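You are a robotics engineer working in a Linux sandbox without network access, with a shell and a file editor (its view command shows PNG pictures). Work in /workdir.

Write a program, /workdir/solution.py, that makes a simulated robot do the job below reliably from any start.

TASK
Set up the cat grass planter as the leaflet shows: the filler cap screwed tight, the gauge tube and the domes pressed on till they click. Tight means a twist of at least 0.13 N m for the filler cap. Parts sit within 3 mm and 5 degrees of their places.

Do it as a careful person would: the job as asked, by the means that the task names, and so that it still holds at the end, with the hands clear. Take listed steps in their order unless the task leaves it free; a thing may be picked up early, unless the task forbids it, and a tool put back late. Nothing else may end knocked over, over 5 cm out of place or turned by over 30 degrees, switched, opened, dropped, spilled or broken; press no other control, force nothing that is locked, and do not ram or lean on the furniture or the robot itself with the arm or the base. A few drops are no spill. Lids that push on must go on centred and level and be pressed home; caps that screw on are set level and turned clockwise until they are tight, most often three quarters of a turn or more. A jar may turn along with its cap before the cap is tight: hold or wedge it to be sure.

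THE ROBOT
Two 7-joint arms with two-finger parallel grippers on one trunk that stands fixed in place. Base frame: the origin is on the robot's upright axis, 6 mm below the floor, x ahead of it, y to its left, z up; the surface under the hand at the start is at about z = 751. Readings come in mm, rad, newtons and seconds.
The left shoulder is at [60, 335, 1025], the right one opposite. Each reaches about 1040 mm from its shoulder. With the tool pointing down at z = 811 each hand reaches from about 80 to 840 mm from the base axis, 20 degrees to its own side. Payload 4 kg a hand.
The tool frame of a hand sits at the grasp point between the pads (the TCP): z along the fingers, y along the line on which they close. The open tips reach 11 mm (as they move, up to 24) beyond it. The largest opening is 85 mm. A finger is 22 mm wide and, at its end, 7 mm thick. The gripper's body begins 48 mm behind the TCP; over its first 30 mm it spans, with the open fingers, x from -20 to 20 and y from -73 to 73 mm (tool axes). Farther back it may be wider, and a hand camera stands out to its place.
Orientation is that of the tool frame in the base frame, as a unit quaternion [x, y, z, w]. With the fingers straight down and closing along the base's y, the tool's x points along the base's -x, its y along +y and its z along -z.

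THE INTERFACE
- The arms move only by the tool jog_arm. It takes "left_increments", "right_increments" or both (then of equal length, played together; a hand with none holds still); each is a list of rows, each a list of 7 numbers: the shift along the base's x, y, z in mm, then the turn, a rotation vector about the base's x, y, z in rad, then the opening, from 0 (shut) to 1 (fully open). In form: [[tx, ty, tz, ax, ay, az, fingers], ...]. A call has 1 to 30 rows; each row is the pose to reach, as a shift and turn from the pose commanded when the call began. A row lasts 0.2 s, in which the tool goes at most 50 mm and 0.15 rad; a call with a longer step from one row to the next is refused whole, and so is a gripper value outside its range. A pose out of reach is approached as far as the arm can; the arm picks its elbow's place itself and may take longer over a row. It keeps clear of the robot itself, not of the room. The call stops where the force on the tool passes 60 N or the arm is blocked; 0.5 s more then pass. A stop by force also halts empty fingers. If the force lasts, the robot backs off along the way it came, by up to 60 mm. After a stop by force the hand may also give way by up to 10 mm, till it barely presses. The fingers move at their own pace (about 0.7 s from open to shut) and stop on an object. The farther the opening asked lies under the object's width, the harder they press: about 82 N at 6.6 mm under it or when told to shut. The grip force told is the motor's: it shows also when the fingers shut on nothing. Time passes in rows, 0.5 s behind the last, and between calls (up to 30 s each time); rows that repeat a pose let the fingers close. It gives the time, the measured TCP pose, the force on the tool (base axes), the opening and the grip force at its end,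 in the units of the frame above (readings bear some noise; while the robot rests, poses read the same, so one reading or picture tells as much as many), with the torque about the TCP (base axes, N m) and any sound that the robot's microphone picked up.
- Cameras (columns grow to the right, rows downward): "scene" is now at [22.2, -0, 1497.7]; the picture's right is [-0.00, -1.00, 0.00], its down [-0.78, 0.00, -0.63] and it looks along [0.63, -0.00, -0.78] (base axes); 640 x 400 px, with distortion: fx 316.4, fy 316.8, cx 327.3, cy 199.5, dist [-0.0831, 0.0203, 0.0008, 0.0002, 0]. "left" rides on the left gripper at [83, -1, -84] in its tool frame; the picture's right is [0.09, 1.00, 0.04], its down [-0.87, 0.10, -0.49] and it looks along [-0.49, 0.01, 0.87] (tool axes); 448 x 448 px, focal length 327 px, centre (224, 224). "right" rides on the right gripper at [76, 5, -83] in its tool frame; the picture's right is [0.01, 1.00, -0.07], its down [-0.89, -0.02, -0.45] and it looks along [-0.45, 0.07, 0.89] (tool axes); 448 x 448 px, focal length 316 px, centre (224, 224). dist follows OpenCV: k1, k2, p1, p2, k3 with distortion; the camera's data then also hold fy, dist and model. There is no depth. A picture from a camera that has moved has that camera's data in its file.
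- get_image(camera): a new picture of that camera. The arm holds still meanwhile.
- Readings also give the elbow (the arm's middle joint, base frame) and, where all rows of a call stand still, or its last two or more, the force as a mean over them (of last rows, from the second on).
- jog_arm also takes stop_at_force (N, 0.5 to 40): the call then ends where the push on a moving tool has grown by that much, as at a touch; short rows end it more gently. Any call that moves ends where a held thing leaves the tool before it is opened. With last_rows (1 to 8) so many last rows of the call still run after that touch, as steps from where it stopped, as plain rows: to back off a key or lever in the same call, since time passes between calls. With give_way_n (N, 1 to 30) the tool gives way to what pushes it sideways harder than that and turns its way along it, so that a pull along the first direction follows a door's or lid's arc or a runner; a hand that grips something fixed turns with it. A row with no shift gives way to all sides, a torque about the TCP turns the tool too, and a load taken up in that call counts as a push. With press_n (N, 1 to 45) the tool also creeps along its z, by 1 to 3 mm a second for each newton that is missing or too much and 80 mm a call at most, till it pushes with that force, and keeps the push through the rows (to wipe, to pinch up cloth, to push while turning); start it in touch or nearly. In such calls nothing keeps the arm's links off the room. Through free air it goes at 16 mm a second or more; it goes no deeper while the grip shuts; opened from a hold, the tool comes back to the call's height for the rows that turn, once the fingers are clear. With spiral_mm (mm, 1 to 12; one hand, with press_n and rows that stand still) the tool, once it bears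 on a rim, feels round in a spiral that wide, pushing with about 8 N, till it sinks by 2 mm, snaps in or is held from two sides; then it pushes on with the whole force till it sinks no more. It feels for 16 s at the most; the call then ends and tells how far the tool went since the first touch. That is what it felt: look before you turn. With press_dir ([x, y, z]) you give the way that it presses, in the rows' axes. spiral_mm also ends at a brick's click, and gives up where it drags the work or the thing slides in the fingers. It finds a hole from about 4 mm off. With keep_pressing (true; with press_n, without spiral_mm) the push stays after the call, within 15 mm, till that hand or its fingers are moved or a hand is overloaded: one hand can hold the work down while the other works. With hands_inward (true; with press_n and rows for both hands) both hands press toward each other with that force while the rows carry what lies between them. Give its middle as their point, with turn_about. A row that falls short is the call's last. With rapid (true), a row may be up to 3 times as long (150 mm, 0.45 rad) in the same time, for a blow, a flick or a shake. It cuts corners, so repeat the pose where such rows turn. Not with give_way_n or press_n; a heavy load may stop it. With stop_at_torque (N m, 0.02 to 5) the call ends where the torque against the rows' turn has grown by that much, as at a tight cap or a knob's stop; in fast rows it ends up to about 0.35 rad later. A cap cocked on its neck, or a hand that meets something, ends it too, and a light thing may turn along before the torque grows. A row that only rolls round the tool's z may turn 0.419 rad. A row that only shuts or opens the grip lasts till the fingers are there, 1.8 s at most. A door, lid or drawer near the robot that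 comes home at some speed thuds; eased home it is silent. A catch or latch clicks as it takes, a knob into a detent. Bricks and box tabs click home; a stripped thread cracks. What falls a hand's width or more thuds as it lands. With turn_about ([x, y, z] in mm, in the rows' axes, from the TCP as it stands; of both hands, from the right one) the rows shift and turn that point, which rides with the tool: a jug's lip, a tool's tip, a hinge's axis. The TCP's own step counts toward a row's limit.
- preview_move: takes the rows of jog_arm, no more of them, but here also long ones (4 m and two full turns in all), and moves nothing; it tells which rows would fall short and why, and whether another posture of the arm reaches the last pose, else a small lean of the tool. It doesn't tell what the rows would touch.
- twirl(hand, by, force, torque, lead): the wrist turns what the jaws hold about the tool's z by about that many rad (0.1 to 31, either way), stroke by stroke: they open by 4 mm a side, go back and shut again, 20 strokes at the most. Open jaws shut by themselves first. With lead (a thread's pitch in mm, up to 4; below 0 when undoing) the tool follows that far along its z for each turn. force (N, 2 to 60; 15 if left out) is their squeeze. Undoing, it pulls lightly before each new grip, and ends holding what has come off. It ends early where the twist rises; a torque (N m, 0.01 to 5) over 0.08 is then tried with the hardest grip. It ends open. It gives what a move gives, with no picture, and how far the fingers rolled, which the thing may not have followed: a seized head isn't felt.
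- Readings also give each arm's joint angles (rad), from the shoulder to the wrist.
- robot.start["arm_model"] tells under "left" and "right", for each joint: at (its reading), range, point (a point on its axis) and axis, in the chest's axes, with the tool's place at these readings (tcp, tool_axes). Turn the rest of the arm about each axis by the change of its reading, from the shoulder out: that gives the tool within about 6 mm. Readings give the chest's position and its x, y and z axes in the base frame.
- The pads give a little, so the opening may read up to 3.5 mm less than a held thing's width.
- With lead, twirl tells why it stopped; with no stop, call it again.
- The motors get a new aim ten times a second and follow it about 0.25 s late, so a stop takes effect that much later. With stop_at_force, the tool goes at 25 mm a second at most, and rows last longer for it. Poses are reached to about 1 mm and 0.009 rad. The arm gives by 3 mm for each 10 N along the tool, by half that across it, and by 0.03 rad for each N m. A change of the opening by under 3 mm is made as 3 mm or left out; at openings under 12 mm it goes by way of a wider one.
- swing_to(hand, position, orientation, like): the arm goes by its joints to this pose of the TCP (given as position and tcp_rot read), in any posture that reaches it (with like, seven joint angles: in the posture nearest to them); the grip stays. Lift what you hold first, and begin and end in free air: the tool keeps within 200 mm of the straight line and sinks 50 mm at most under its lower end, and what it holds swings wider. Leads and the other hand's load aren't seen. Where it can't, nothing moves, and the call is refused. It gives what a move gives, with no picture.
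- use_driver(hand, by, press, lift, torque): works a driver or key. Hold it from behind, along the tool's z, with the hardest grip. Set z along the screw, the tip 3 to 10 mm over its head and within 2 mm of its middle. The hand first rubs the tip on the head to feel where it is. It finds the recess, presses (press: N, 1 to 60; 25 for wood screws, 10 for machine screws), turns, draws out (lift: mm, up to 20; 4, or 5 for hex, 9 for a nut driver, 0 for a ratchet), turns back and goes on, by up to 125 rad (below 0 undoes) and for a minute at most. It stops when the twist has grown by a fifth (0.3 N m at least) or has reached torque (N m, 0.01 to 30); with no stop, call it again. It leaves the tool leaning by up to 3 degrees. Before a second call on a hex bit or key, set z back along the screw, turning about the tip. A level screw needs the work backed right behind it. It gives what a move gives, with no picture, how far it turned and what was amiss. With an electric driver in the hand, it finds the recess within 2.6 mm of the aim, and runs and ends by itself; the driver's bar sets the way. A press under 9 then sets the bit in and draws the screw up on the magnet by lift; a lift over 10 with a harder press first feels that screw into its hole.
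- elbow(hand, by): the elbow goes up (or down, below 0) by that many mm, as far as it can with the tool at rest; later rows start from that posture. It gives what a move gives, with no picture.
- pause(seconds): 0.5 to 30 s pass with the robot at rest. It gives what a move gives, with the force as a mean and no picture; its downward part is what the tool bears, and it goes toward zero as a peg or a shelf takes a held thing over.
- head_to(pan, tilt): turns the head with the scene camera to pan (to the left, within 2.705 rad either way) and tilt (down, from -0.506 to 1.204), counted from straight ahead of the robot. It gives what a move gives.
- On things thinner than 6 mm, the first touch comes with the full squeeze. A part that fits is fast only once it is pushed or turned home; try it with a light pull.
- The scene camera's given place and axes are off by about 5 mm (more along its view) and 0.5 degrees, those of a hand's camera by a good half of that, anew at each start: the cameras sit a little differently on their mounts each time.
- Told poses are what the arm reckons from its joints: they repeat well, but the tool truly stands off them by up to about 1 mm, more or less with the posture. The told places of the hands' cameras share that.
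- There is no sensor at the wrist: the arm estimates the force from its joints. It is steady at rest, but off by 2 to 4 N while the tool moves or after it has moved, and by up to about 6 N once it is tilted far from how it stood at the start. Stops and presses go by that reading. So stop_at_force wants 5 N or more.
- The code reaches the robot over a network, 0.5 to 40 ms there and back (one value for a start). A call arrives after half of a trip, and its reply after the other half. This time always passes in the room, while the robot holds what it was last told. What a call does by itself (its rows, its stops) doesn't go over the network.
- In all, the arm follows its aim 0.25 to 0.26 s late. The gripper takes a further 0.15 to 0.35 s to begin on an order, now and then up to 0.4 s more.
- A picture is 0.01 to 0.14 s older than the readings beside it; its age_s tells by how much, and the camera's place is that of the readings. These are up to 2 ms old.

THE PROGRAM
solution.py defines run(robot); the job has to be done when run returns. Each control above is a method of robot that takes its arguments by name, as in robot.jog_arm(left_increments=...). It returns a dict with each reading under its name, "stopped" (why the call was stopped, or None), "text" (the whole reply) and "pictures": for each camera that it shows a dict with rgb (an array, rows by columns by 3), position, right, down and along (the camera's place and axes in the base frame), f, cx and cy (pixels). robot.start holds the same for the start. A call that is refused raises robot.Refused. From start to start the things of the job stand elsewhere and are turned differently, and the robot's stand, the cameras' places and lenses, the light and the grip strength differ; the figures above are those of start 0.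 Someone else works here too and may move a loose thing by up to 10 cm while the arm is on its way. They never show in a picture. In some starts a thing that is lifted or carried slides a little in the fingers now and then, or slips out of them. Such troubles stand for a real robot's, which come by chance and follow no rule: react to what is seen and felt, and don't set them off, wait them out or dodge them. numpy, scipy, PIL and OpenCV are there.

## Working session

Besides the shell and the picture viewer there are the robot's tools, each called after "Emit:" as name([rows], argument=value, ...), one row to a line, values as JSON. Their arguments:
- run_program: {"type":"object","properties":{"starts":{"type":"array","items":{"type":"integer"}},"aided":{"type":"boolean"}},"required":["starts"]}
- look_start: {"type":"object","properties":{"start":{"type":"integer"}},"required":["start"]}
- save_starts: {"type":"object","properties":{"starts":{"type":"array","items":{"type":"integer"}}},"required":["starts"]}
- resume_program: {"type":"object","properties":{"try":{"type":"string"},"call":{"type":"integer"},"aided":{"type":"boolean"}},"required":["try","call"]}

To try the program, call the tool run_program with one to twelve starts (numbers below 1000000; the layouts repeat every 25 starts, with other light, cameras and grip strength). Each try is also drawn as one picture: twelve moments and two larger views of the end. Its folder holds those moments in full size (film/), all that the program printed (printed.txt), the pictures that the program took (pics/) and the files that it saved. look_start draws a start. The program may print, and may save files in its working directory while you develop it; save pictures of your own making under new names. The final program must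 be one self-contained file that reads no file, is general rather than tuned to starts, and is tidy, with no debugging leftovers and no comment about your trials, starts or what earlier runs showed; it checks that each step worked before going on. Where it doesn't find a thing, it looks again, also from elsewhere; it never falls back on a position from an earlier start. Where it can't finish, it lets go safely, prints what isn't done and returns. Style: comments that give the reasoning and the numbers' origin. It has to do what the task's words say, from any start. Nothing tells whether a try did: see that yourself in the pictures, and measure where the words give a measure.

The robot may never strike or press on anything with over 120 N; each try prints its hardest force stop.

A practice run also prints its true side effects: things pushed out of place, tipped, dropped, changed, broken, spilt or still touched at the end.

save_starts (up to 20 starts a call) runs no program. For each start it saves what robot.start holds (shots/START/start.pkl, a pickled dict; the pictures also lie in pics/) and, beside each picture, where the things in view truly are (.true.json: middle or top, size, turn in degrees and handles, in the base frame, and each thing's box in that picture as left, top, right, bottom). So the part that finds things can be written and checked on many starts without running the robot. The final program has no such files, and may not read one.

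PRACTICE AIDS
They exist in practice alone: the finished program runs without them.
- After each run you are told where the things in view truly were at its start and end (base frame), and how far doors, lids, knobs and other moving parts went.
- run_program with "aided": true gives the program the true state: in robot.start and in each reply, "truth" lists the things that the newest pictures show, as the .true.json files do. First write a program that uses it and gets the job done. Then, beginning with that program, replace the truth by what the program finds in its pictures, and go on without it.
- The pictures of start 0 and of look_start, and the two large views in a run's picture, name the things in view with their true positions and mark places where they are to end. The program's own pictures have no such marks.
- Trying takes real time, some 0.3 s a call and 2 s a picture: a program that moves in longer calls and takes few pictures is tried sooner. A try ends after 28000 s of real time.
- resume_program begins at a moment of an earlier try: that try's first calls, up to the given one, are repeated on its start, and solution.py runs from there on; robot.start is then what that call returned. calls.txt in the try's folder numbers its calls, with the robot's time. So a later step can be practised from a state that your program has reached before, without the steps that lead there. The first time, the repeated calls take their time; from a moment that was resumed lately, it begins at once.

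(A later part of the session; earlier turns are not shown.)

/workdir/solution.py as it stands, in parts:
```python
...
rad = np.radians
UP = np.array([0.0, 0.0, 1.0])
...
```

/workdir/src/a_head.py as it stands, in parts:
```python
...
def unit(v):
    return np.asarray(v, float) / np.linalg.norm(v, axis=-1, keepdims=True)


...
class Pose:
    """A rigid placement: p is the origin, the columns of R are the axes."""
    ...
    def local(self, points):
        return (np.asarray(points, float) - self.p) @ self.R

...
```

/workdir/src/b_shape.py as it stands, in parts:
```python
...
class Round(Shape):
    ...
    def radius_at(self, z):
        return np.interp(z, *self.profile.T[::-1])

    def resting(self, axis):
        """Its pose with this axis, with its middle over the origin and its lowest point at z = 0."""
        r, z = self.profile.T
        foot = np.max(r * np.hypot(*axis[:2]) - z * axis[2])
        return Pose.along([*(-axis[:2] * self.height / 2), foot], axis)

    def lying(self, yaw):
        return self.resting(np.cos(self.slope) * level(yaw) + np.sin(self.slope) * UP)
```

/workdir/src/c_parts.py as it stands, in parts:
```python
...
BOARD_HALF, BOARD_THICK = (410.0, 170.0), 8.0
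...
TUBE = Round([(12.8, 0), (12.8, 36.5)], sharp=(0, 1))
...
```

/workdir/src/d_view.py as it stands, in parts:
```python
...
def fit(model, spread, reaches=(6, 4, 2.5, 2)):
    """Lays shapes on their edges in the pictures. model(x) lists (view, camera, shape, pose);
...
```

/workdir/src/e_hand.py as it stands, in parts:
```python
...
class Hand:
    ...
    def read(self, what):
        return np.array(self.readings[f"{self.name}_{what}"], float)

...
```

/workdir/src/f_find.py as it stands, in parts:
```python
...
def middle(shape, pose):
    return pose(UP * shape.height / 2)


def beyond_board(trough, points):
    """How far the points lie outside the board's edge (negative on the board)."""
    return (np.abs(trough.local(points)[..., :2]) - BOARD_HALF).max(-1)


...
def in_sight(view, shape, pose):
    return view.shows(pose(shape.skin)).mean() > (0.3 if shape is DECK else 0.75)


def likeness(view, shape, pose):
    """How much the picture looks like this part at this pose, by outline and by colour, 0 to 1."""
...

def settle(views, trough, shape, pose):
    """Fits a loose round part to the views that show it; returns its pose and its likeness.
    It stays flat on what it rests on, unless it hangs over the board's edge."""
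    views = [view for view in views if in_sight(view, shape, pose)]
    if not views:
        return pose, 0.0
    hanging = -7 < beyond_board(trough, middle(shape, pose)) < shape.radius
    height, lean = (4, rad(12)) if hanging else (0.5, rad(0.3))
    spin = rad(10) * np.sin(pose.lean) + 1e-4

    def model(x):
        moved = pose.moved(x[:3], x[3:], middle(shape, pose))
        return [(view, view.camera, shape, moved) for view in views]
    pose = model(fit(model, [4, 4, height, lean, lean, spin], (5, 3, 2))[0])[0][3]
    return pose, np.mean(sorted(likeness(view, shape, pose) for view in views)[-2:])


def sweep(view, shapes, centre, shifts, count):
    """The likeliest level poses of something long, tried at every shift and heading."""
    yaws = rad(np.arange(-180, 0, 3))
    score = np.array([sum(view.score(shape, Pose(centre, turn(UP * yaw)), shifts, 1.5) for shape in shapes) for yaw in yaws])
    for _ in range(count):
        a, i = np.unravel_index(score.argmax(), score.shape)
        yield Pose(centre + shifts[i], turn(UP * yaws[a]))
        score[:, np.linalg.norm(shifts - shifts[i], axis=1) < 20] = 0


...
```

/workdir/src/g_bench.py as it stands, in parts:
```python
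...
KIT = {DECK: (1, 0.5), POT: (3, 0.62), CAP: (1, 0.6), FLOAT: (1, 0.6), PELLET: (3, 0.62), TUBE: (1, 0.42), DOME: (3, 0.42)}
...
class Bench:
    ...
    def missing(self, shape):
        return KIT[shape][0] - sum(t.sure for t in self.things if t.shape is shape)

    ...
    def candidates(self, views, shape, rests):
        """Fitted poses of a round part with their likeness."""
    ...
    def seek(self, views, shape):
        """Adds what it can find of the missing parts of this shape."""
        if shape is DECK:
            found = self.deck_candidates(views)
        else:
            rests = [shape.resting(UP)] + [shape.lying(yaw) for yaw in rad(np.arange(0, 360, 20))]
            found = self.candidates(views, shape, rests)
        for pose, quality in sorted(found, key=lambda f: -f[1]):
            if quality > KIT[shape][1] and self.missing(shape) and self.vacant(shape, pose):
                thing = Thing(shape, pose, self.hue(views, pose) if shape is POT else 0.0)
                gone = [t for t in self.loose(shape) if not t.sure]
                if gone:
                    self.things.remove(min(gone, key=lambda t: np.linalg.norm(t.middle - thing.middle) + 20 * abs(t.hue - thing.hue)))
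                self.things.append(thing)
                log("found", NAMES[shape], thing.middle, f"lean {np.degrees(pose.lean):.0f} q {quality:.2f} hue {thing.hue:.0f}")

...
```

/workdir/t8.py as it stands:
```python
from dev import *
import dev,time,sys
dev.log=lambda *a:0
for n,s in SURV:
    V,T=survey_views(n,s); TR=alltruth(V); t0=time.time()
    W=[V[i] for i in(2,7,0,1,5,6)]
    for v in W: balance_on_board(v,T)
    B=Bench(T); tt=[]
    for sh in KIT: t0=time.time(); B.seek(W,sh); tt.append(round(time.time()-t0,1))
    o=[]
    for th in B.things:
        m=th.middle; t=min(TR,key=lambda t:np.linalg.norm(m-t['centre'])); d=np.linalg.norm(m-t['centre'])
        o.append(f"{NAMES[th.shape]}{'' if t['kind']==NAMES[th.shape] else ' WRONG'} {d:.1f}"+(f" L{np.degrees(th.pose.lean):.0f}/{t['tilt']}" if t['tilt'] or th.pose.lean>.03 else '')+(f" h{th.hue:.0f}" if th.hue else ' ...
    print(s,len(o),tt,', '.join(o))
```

```bash
cd /workdir && python3 - <<'EOF'
s=open('/workdir/src/f_find.py').read()
a=s.index('def settle('); b=s.index('def sweep(')
s=s[:a]+'''def fit_round(views, shape, pose, height=0.5, lean=rad(0.3)):
    """Fits a round part, with this much doubt about its height and lean; returns pose and likeness."""
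    def model(x):
        moved = pose.moved(x[:3], x[3:], middle(shape, pose))
        return [(view, view.camera, shape, moved) for view in views]
    x, _ = fit(model, [4, 4, height, lean, lean, rad(10) * np.sin(pose.lean) + 1e-4], (5, 3, 2))
    pose = model(x)[0][3]
    return pose, np.mean(sorted(likeness(view, shape, pose) for view in views)[-2:])


def settle(views, trough, shape, pose):
    """Fits a loose round part to the views that show it, in a pose in which it can rest."""
    views = [view for view in views if in_sight(view, shape, pose)]
    if not views:
        return pose, 0.0
    if not -12 < beyond_board(trough, middle(shape, pose)) < shape.radius + 15:
        return fit_round(views, shape, pose)
    if pose.lean > rad(50):
        return fit_round(views, shape, pose, 4, rad(5))
    # Near the board's edge it stands on the board, on the table, or leans from the one to the other.
    # Where its top is, which shows best, tells which of these can be.
    r, h = shape.radius_at(0), shape.height - 3
    top = fit_round(views, shape, pose, 4, rad(8))[0](UP * h)
    at = trough.local(top)
    outward = trough.R @ (at - np.clip(at, [-BOARD_HALF[0], -BOARD_HALF[1], -999], [*BOARD_HALF, 999]))
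    over, options = np.linalg.norm(outward), []
    if not 5 < over < r - 3:
        flat, quality = fit_round(views, shape, Pose([*top[:2], trough.p[2] - BOARD_THICK * (over > 5)]))
        options.append((quality - 0.05, flat, quality))
    if over > 5:
        chord = (over + r + np.sqrt(max((over + r) ** 2 - 4 * BOARD_THICK * h, 0))) / 2
        sine = min(BOARD_THICK / chord, 0.45)
        leaning = shape.resting(unit(outward) * sine + UP * np.sqrt(1 - sine ** 2))
        leaning = leaning.moved([*(top - leaning(UP * h))[:2], trough.p[2] - BOARD_THICK])
        leaning, quality = fit_round(views, shape, leaning, 0.7, rad(1))
        options.append((quality, leaning, quality))
    return max(options, key=lambda option: option[0])[1:]


'''+s[b:]
open('/workdir/src/f_find.py','w').write(s)
s=open('/workdir/src/g_bench.py').read()
s=s.replace('''            rests = [shape.resting(UP)] + [shape.lying(yaw) for yaw in rad(np.arange(0, 360, 20))]
            found = self.candidates(views, shape, rests)
        for pose, quality in sorted(found, key=lambda f: -f[1]):
            if quality > KIT[shape][1] and''','''            found = self.candidates(views, shape, [shape.resting(UP)])
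            self.adopt(views, shape, found, KIT[shape][1] + (1 if shape is TUBE else 0.15))
            if self.missing(shape):
                found += self.candidates(views, shape, [shape.lying(yaw) for yaw in rad(np.arange(0, 360, 20))])
        self.adopt(views, shape, found, KIT[shape][1])

    def adopt(self, views, shape, found, enough):
        for pose, quality in sorted(found, key=lambda f: -f[1]):
            if quality > enough and''')
open('/workdir/src/g_bench.py','w').write(s)
EOF
python3 t8.py
```

```text
20 13 [1.4, 1.5, 0.1, 0.1, 0.9, 0.2, 0.7] deck 0.7 yaw 0.4, pot 0.5 h54, pot 1.0 h32, pot 0.4 h125, cap 1.1 L24/22, float 2.3, pellet 2.7, pellet 1.7, pellet 2.5, tube 2.7 L90/90, dome 1.8, dome 0.5, dome 2.6 L0/15
100 13 [1.0, 1.0, 0.1, 0.6, 0.7, 0.3, 0.1] deck 1.1 yaw -0.1, pot 1.2 h49, pot 1.6 h27, pot 1.7 h120, cap 1.0, float 0.9, pellet 2.0, pellet 1.9, pellet 1.9, tube 1.3 L90/90, dome 2.0, dome 2.5, dome 1.7
103 13 [0.9, 1.4, 0.0, 0.2, 11.4, 0.2, 0.1] deck 1.0 yaw -0.5, pot 1.1 h31, pot 1.6 h116, pot 0.9 h54, cap 1.4, float 1.6, pellet 2.3, pellet 2.8, pellet 1.4, tube 2.5 L90/90, dome 0.8, dome 0.9, dome 2.9
106 13 [1.0, 1.2, 0.0, 0.5, 0.7, 0.2, 0.1] deck 1.5 yaw -0.6, pot 1.1 h123, pot 1.5 h33, pot 1.3 h55, cap 1.7, float 2.3, pellet 2.4, pellet 1.9, pellet 1.9, tube 2.0 L90/90, dome 2.5, dome 1.8, dome 1.2
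109 13 [1.0, 1.4, 0.0, 0.3, 0.6, 0.2, 0.1] deck 1.6 yaw -0.1, pot 1.4 h48, pot 1.8 h24, pot 1.0 h117, cap 1.4, float 0.2, pellet 1.0, pellet 1.0, pellet 1.2, tube 0.9 L90/90, dome 1.8, dome 0.6, dome 1.7
112 13 [0.9, 1.1, 0.0, 0.4, 0.8, 0.1, 0.1] deck 1.0 yaw -0.0, pot 1.6 h48, pot 1.4 h21, pot 1.9 h114, cap 1.9, float 1.4, pellet 1.4, pellet 1.5, pellet 1.2, tube 1.4, dome 1.5, dome 1.0, dome 1.8
114 13 [0.8, 1.4, 0.1, 0.3, 0.6, 0.2, 0.1] deck 0.9 yaw -0.0, pot 0.8 h51, pot 0.7 h27, pot 0.6 h118, cap 0.9, float 1.0, pellet 0.9, pellet 1.0, pellet 1.1, tube 0.9 L90/90, dome 0.4, dome 1.2, dome 1.0 L16/14
117 13 [0.8, 1.1, 0.0, 0.3, 0.5, 0.2, 0.1] deck 0.4 yaw -0.2, pot 0.8 h33, pot 1.0 h56, pot 1.0 h128, cap 0.6, float 0.4, pellet 1.9, pellet 1.6, pellet 1.3, tube 1.0 L90/90, dome 0.8 L12/12, dome 0.6, dome 0.7
123 13 [0.8, 1.3, 0.0, 0.1, 0.9, 0.2, 0.1] deck 1.6 yaw 0.4, pot 1.8 h55, pot 0.9 h32, pot 1.5 h121, cap 1.7, float 1.5, pellet 1.3, pellet 1.5, pellet 1.8, tube 2.7 L90/90, dome 1.6 L12/12, dome 1.4, dome 1.0
```

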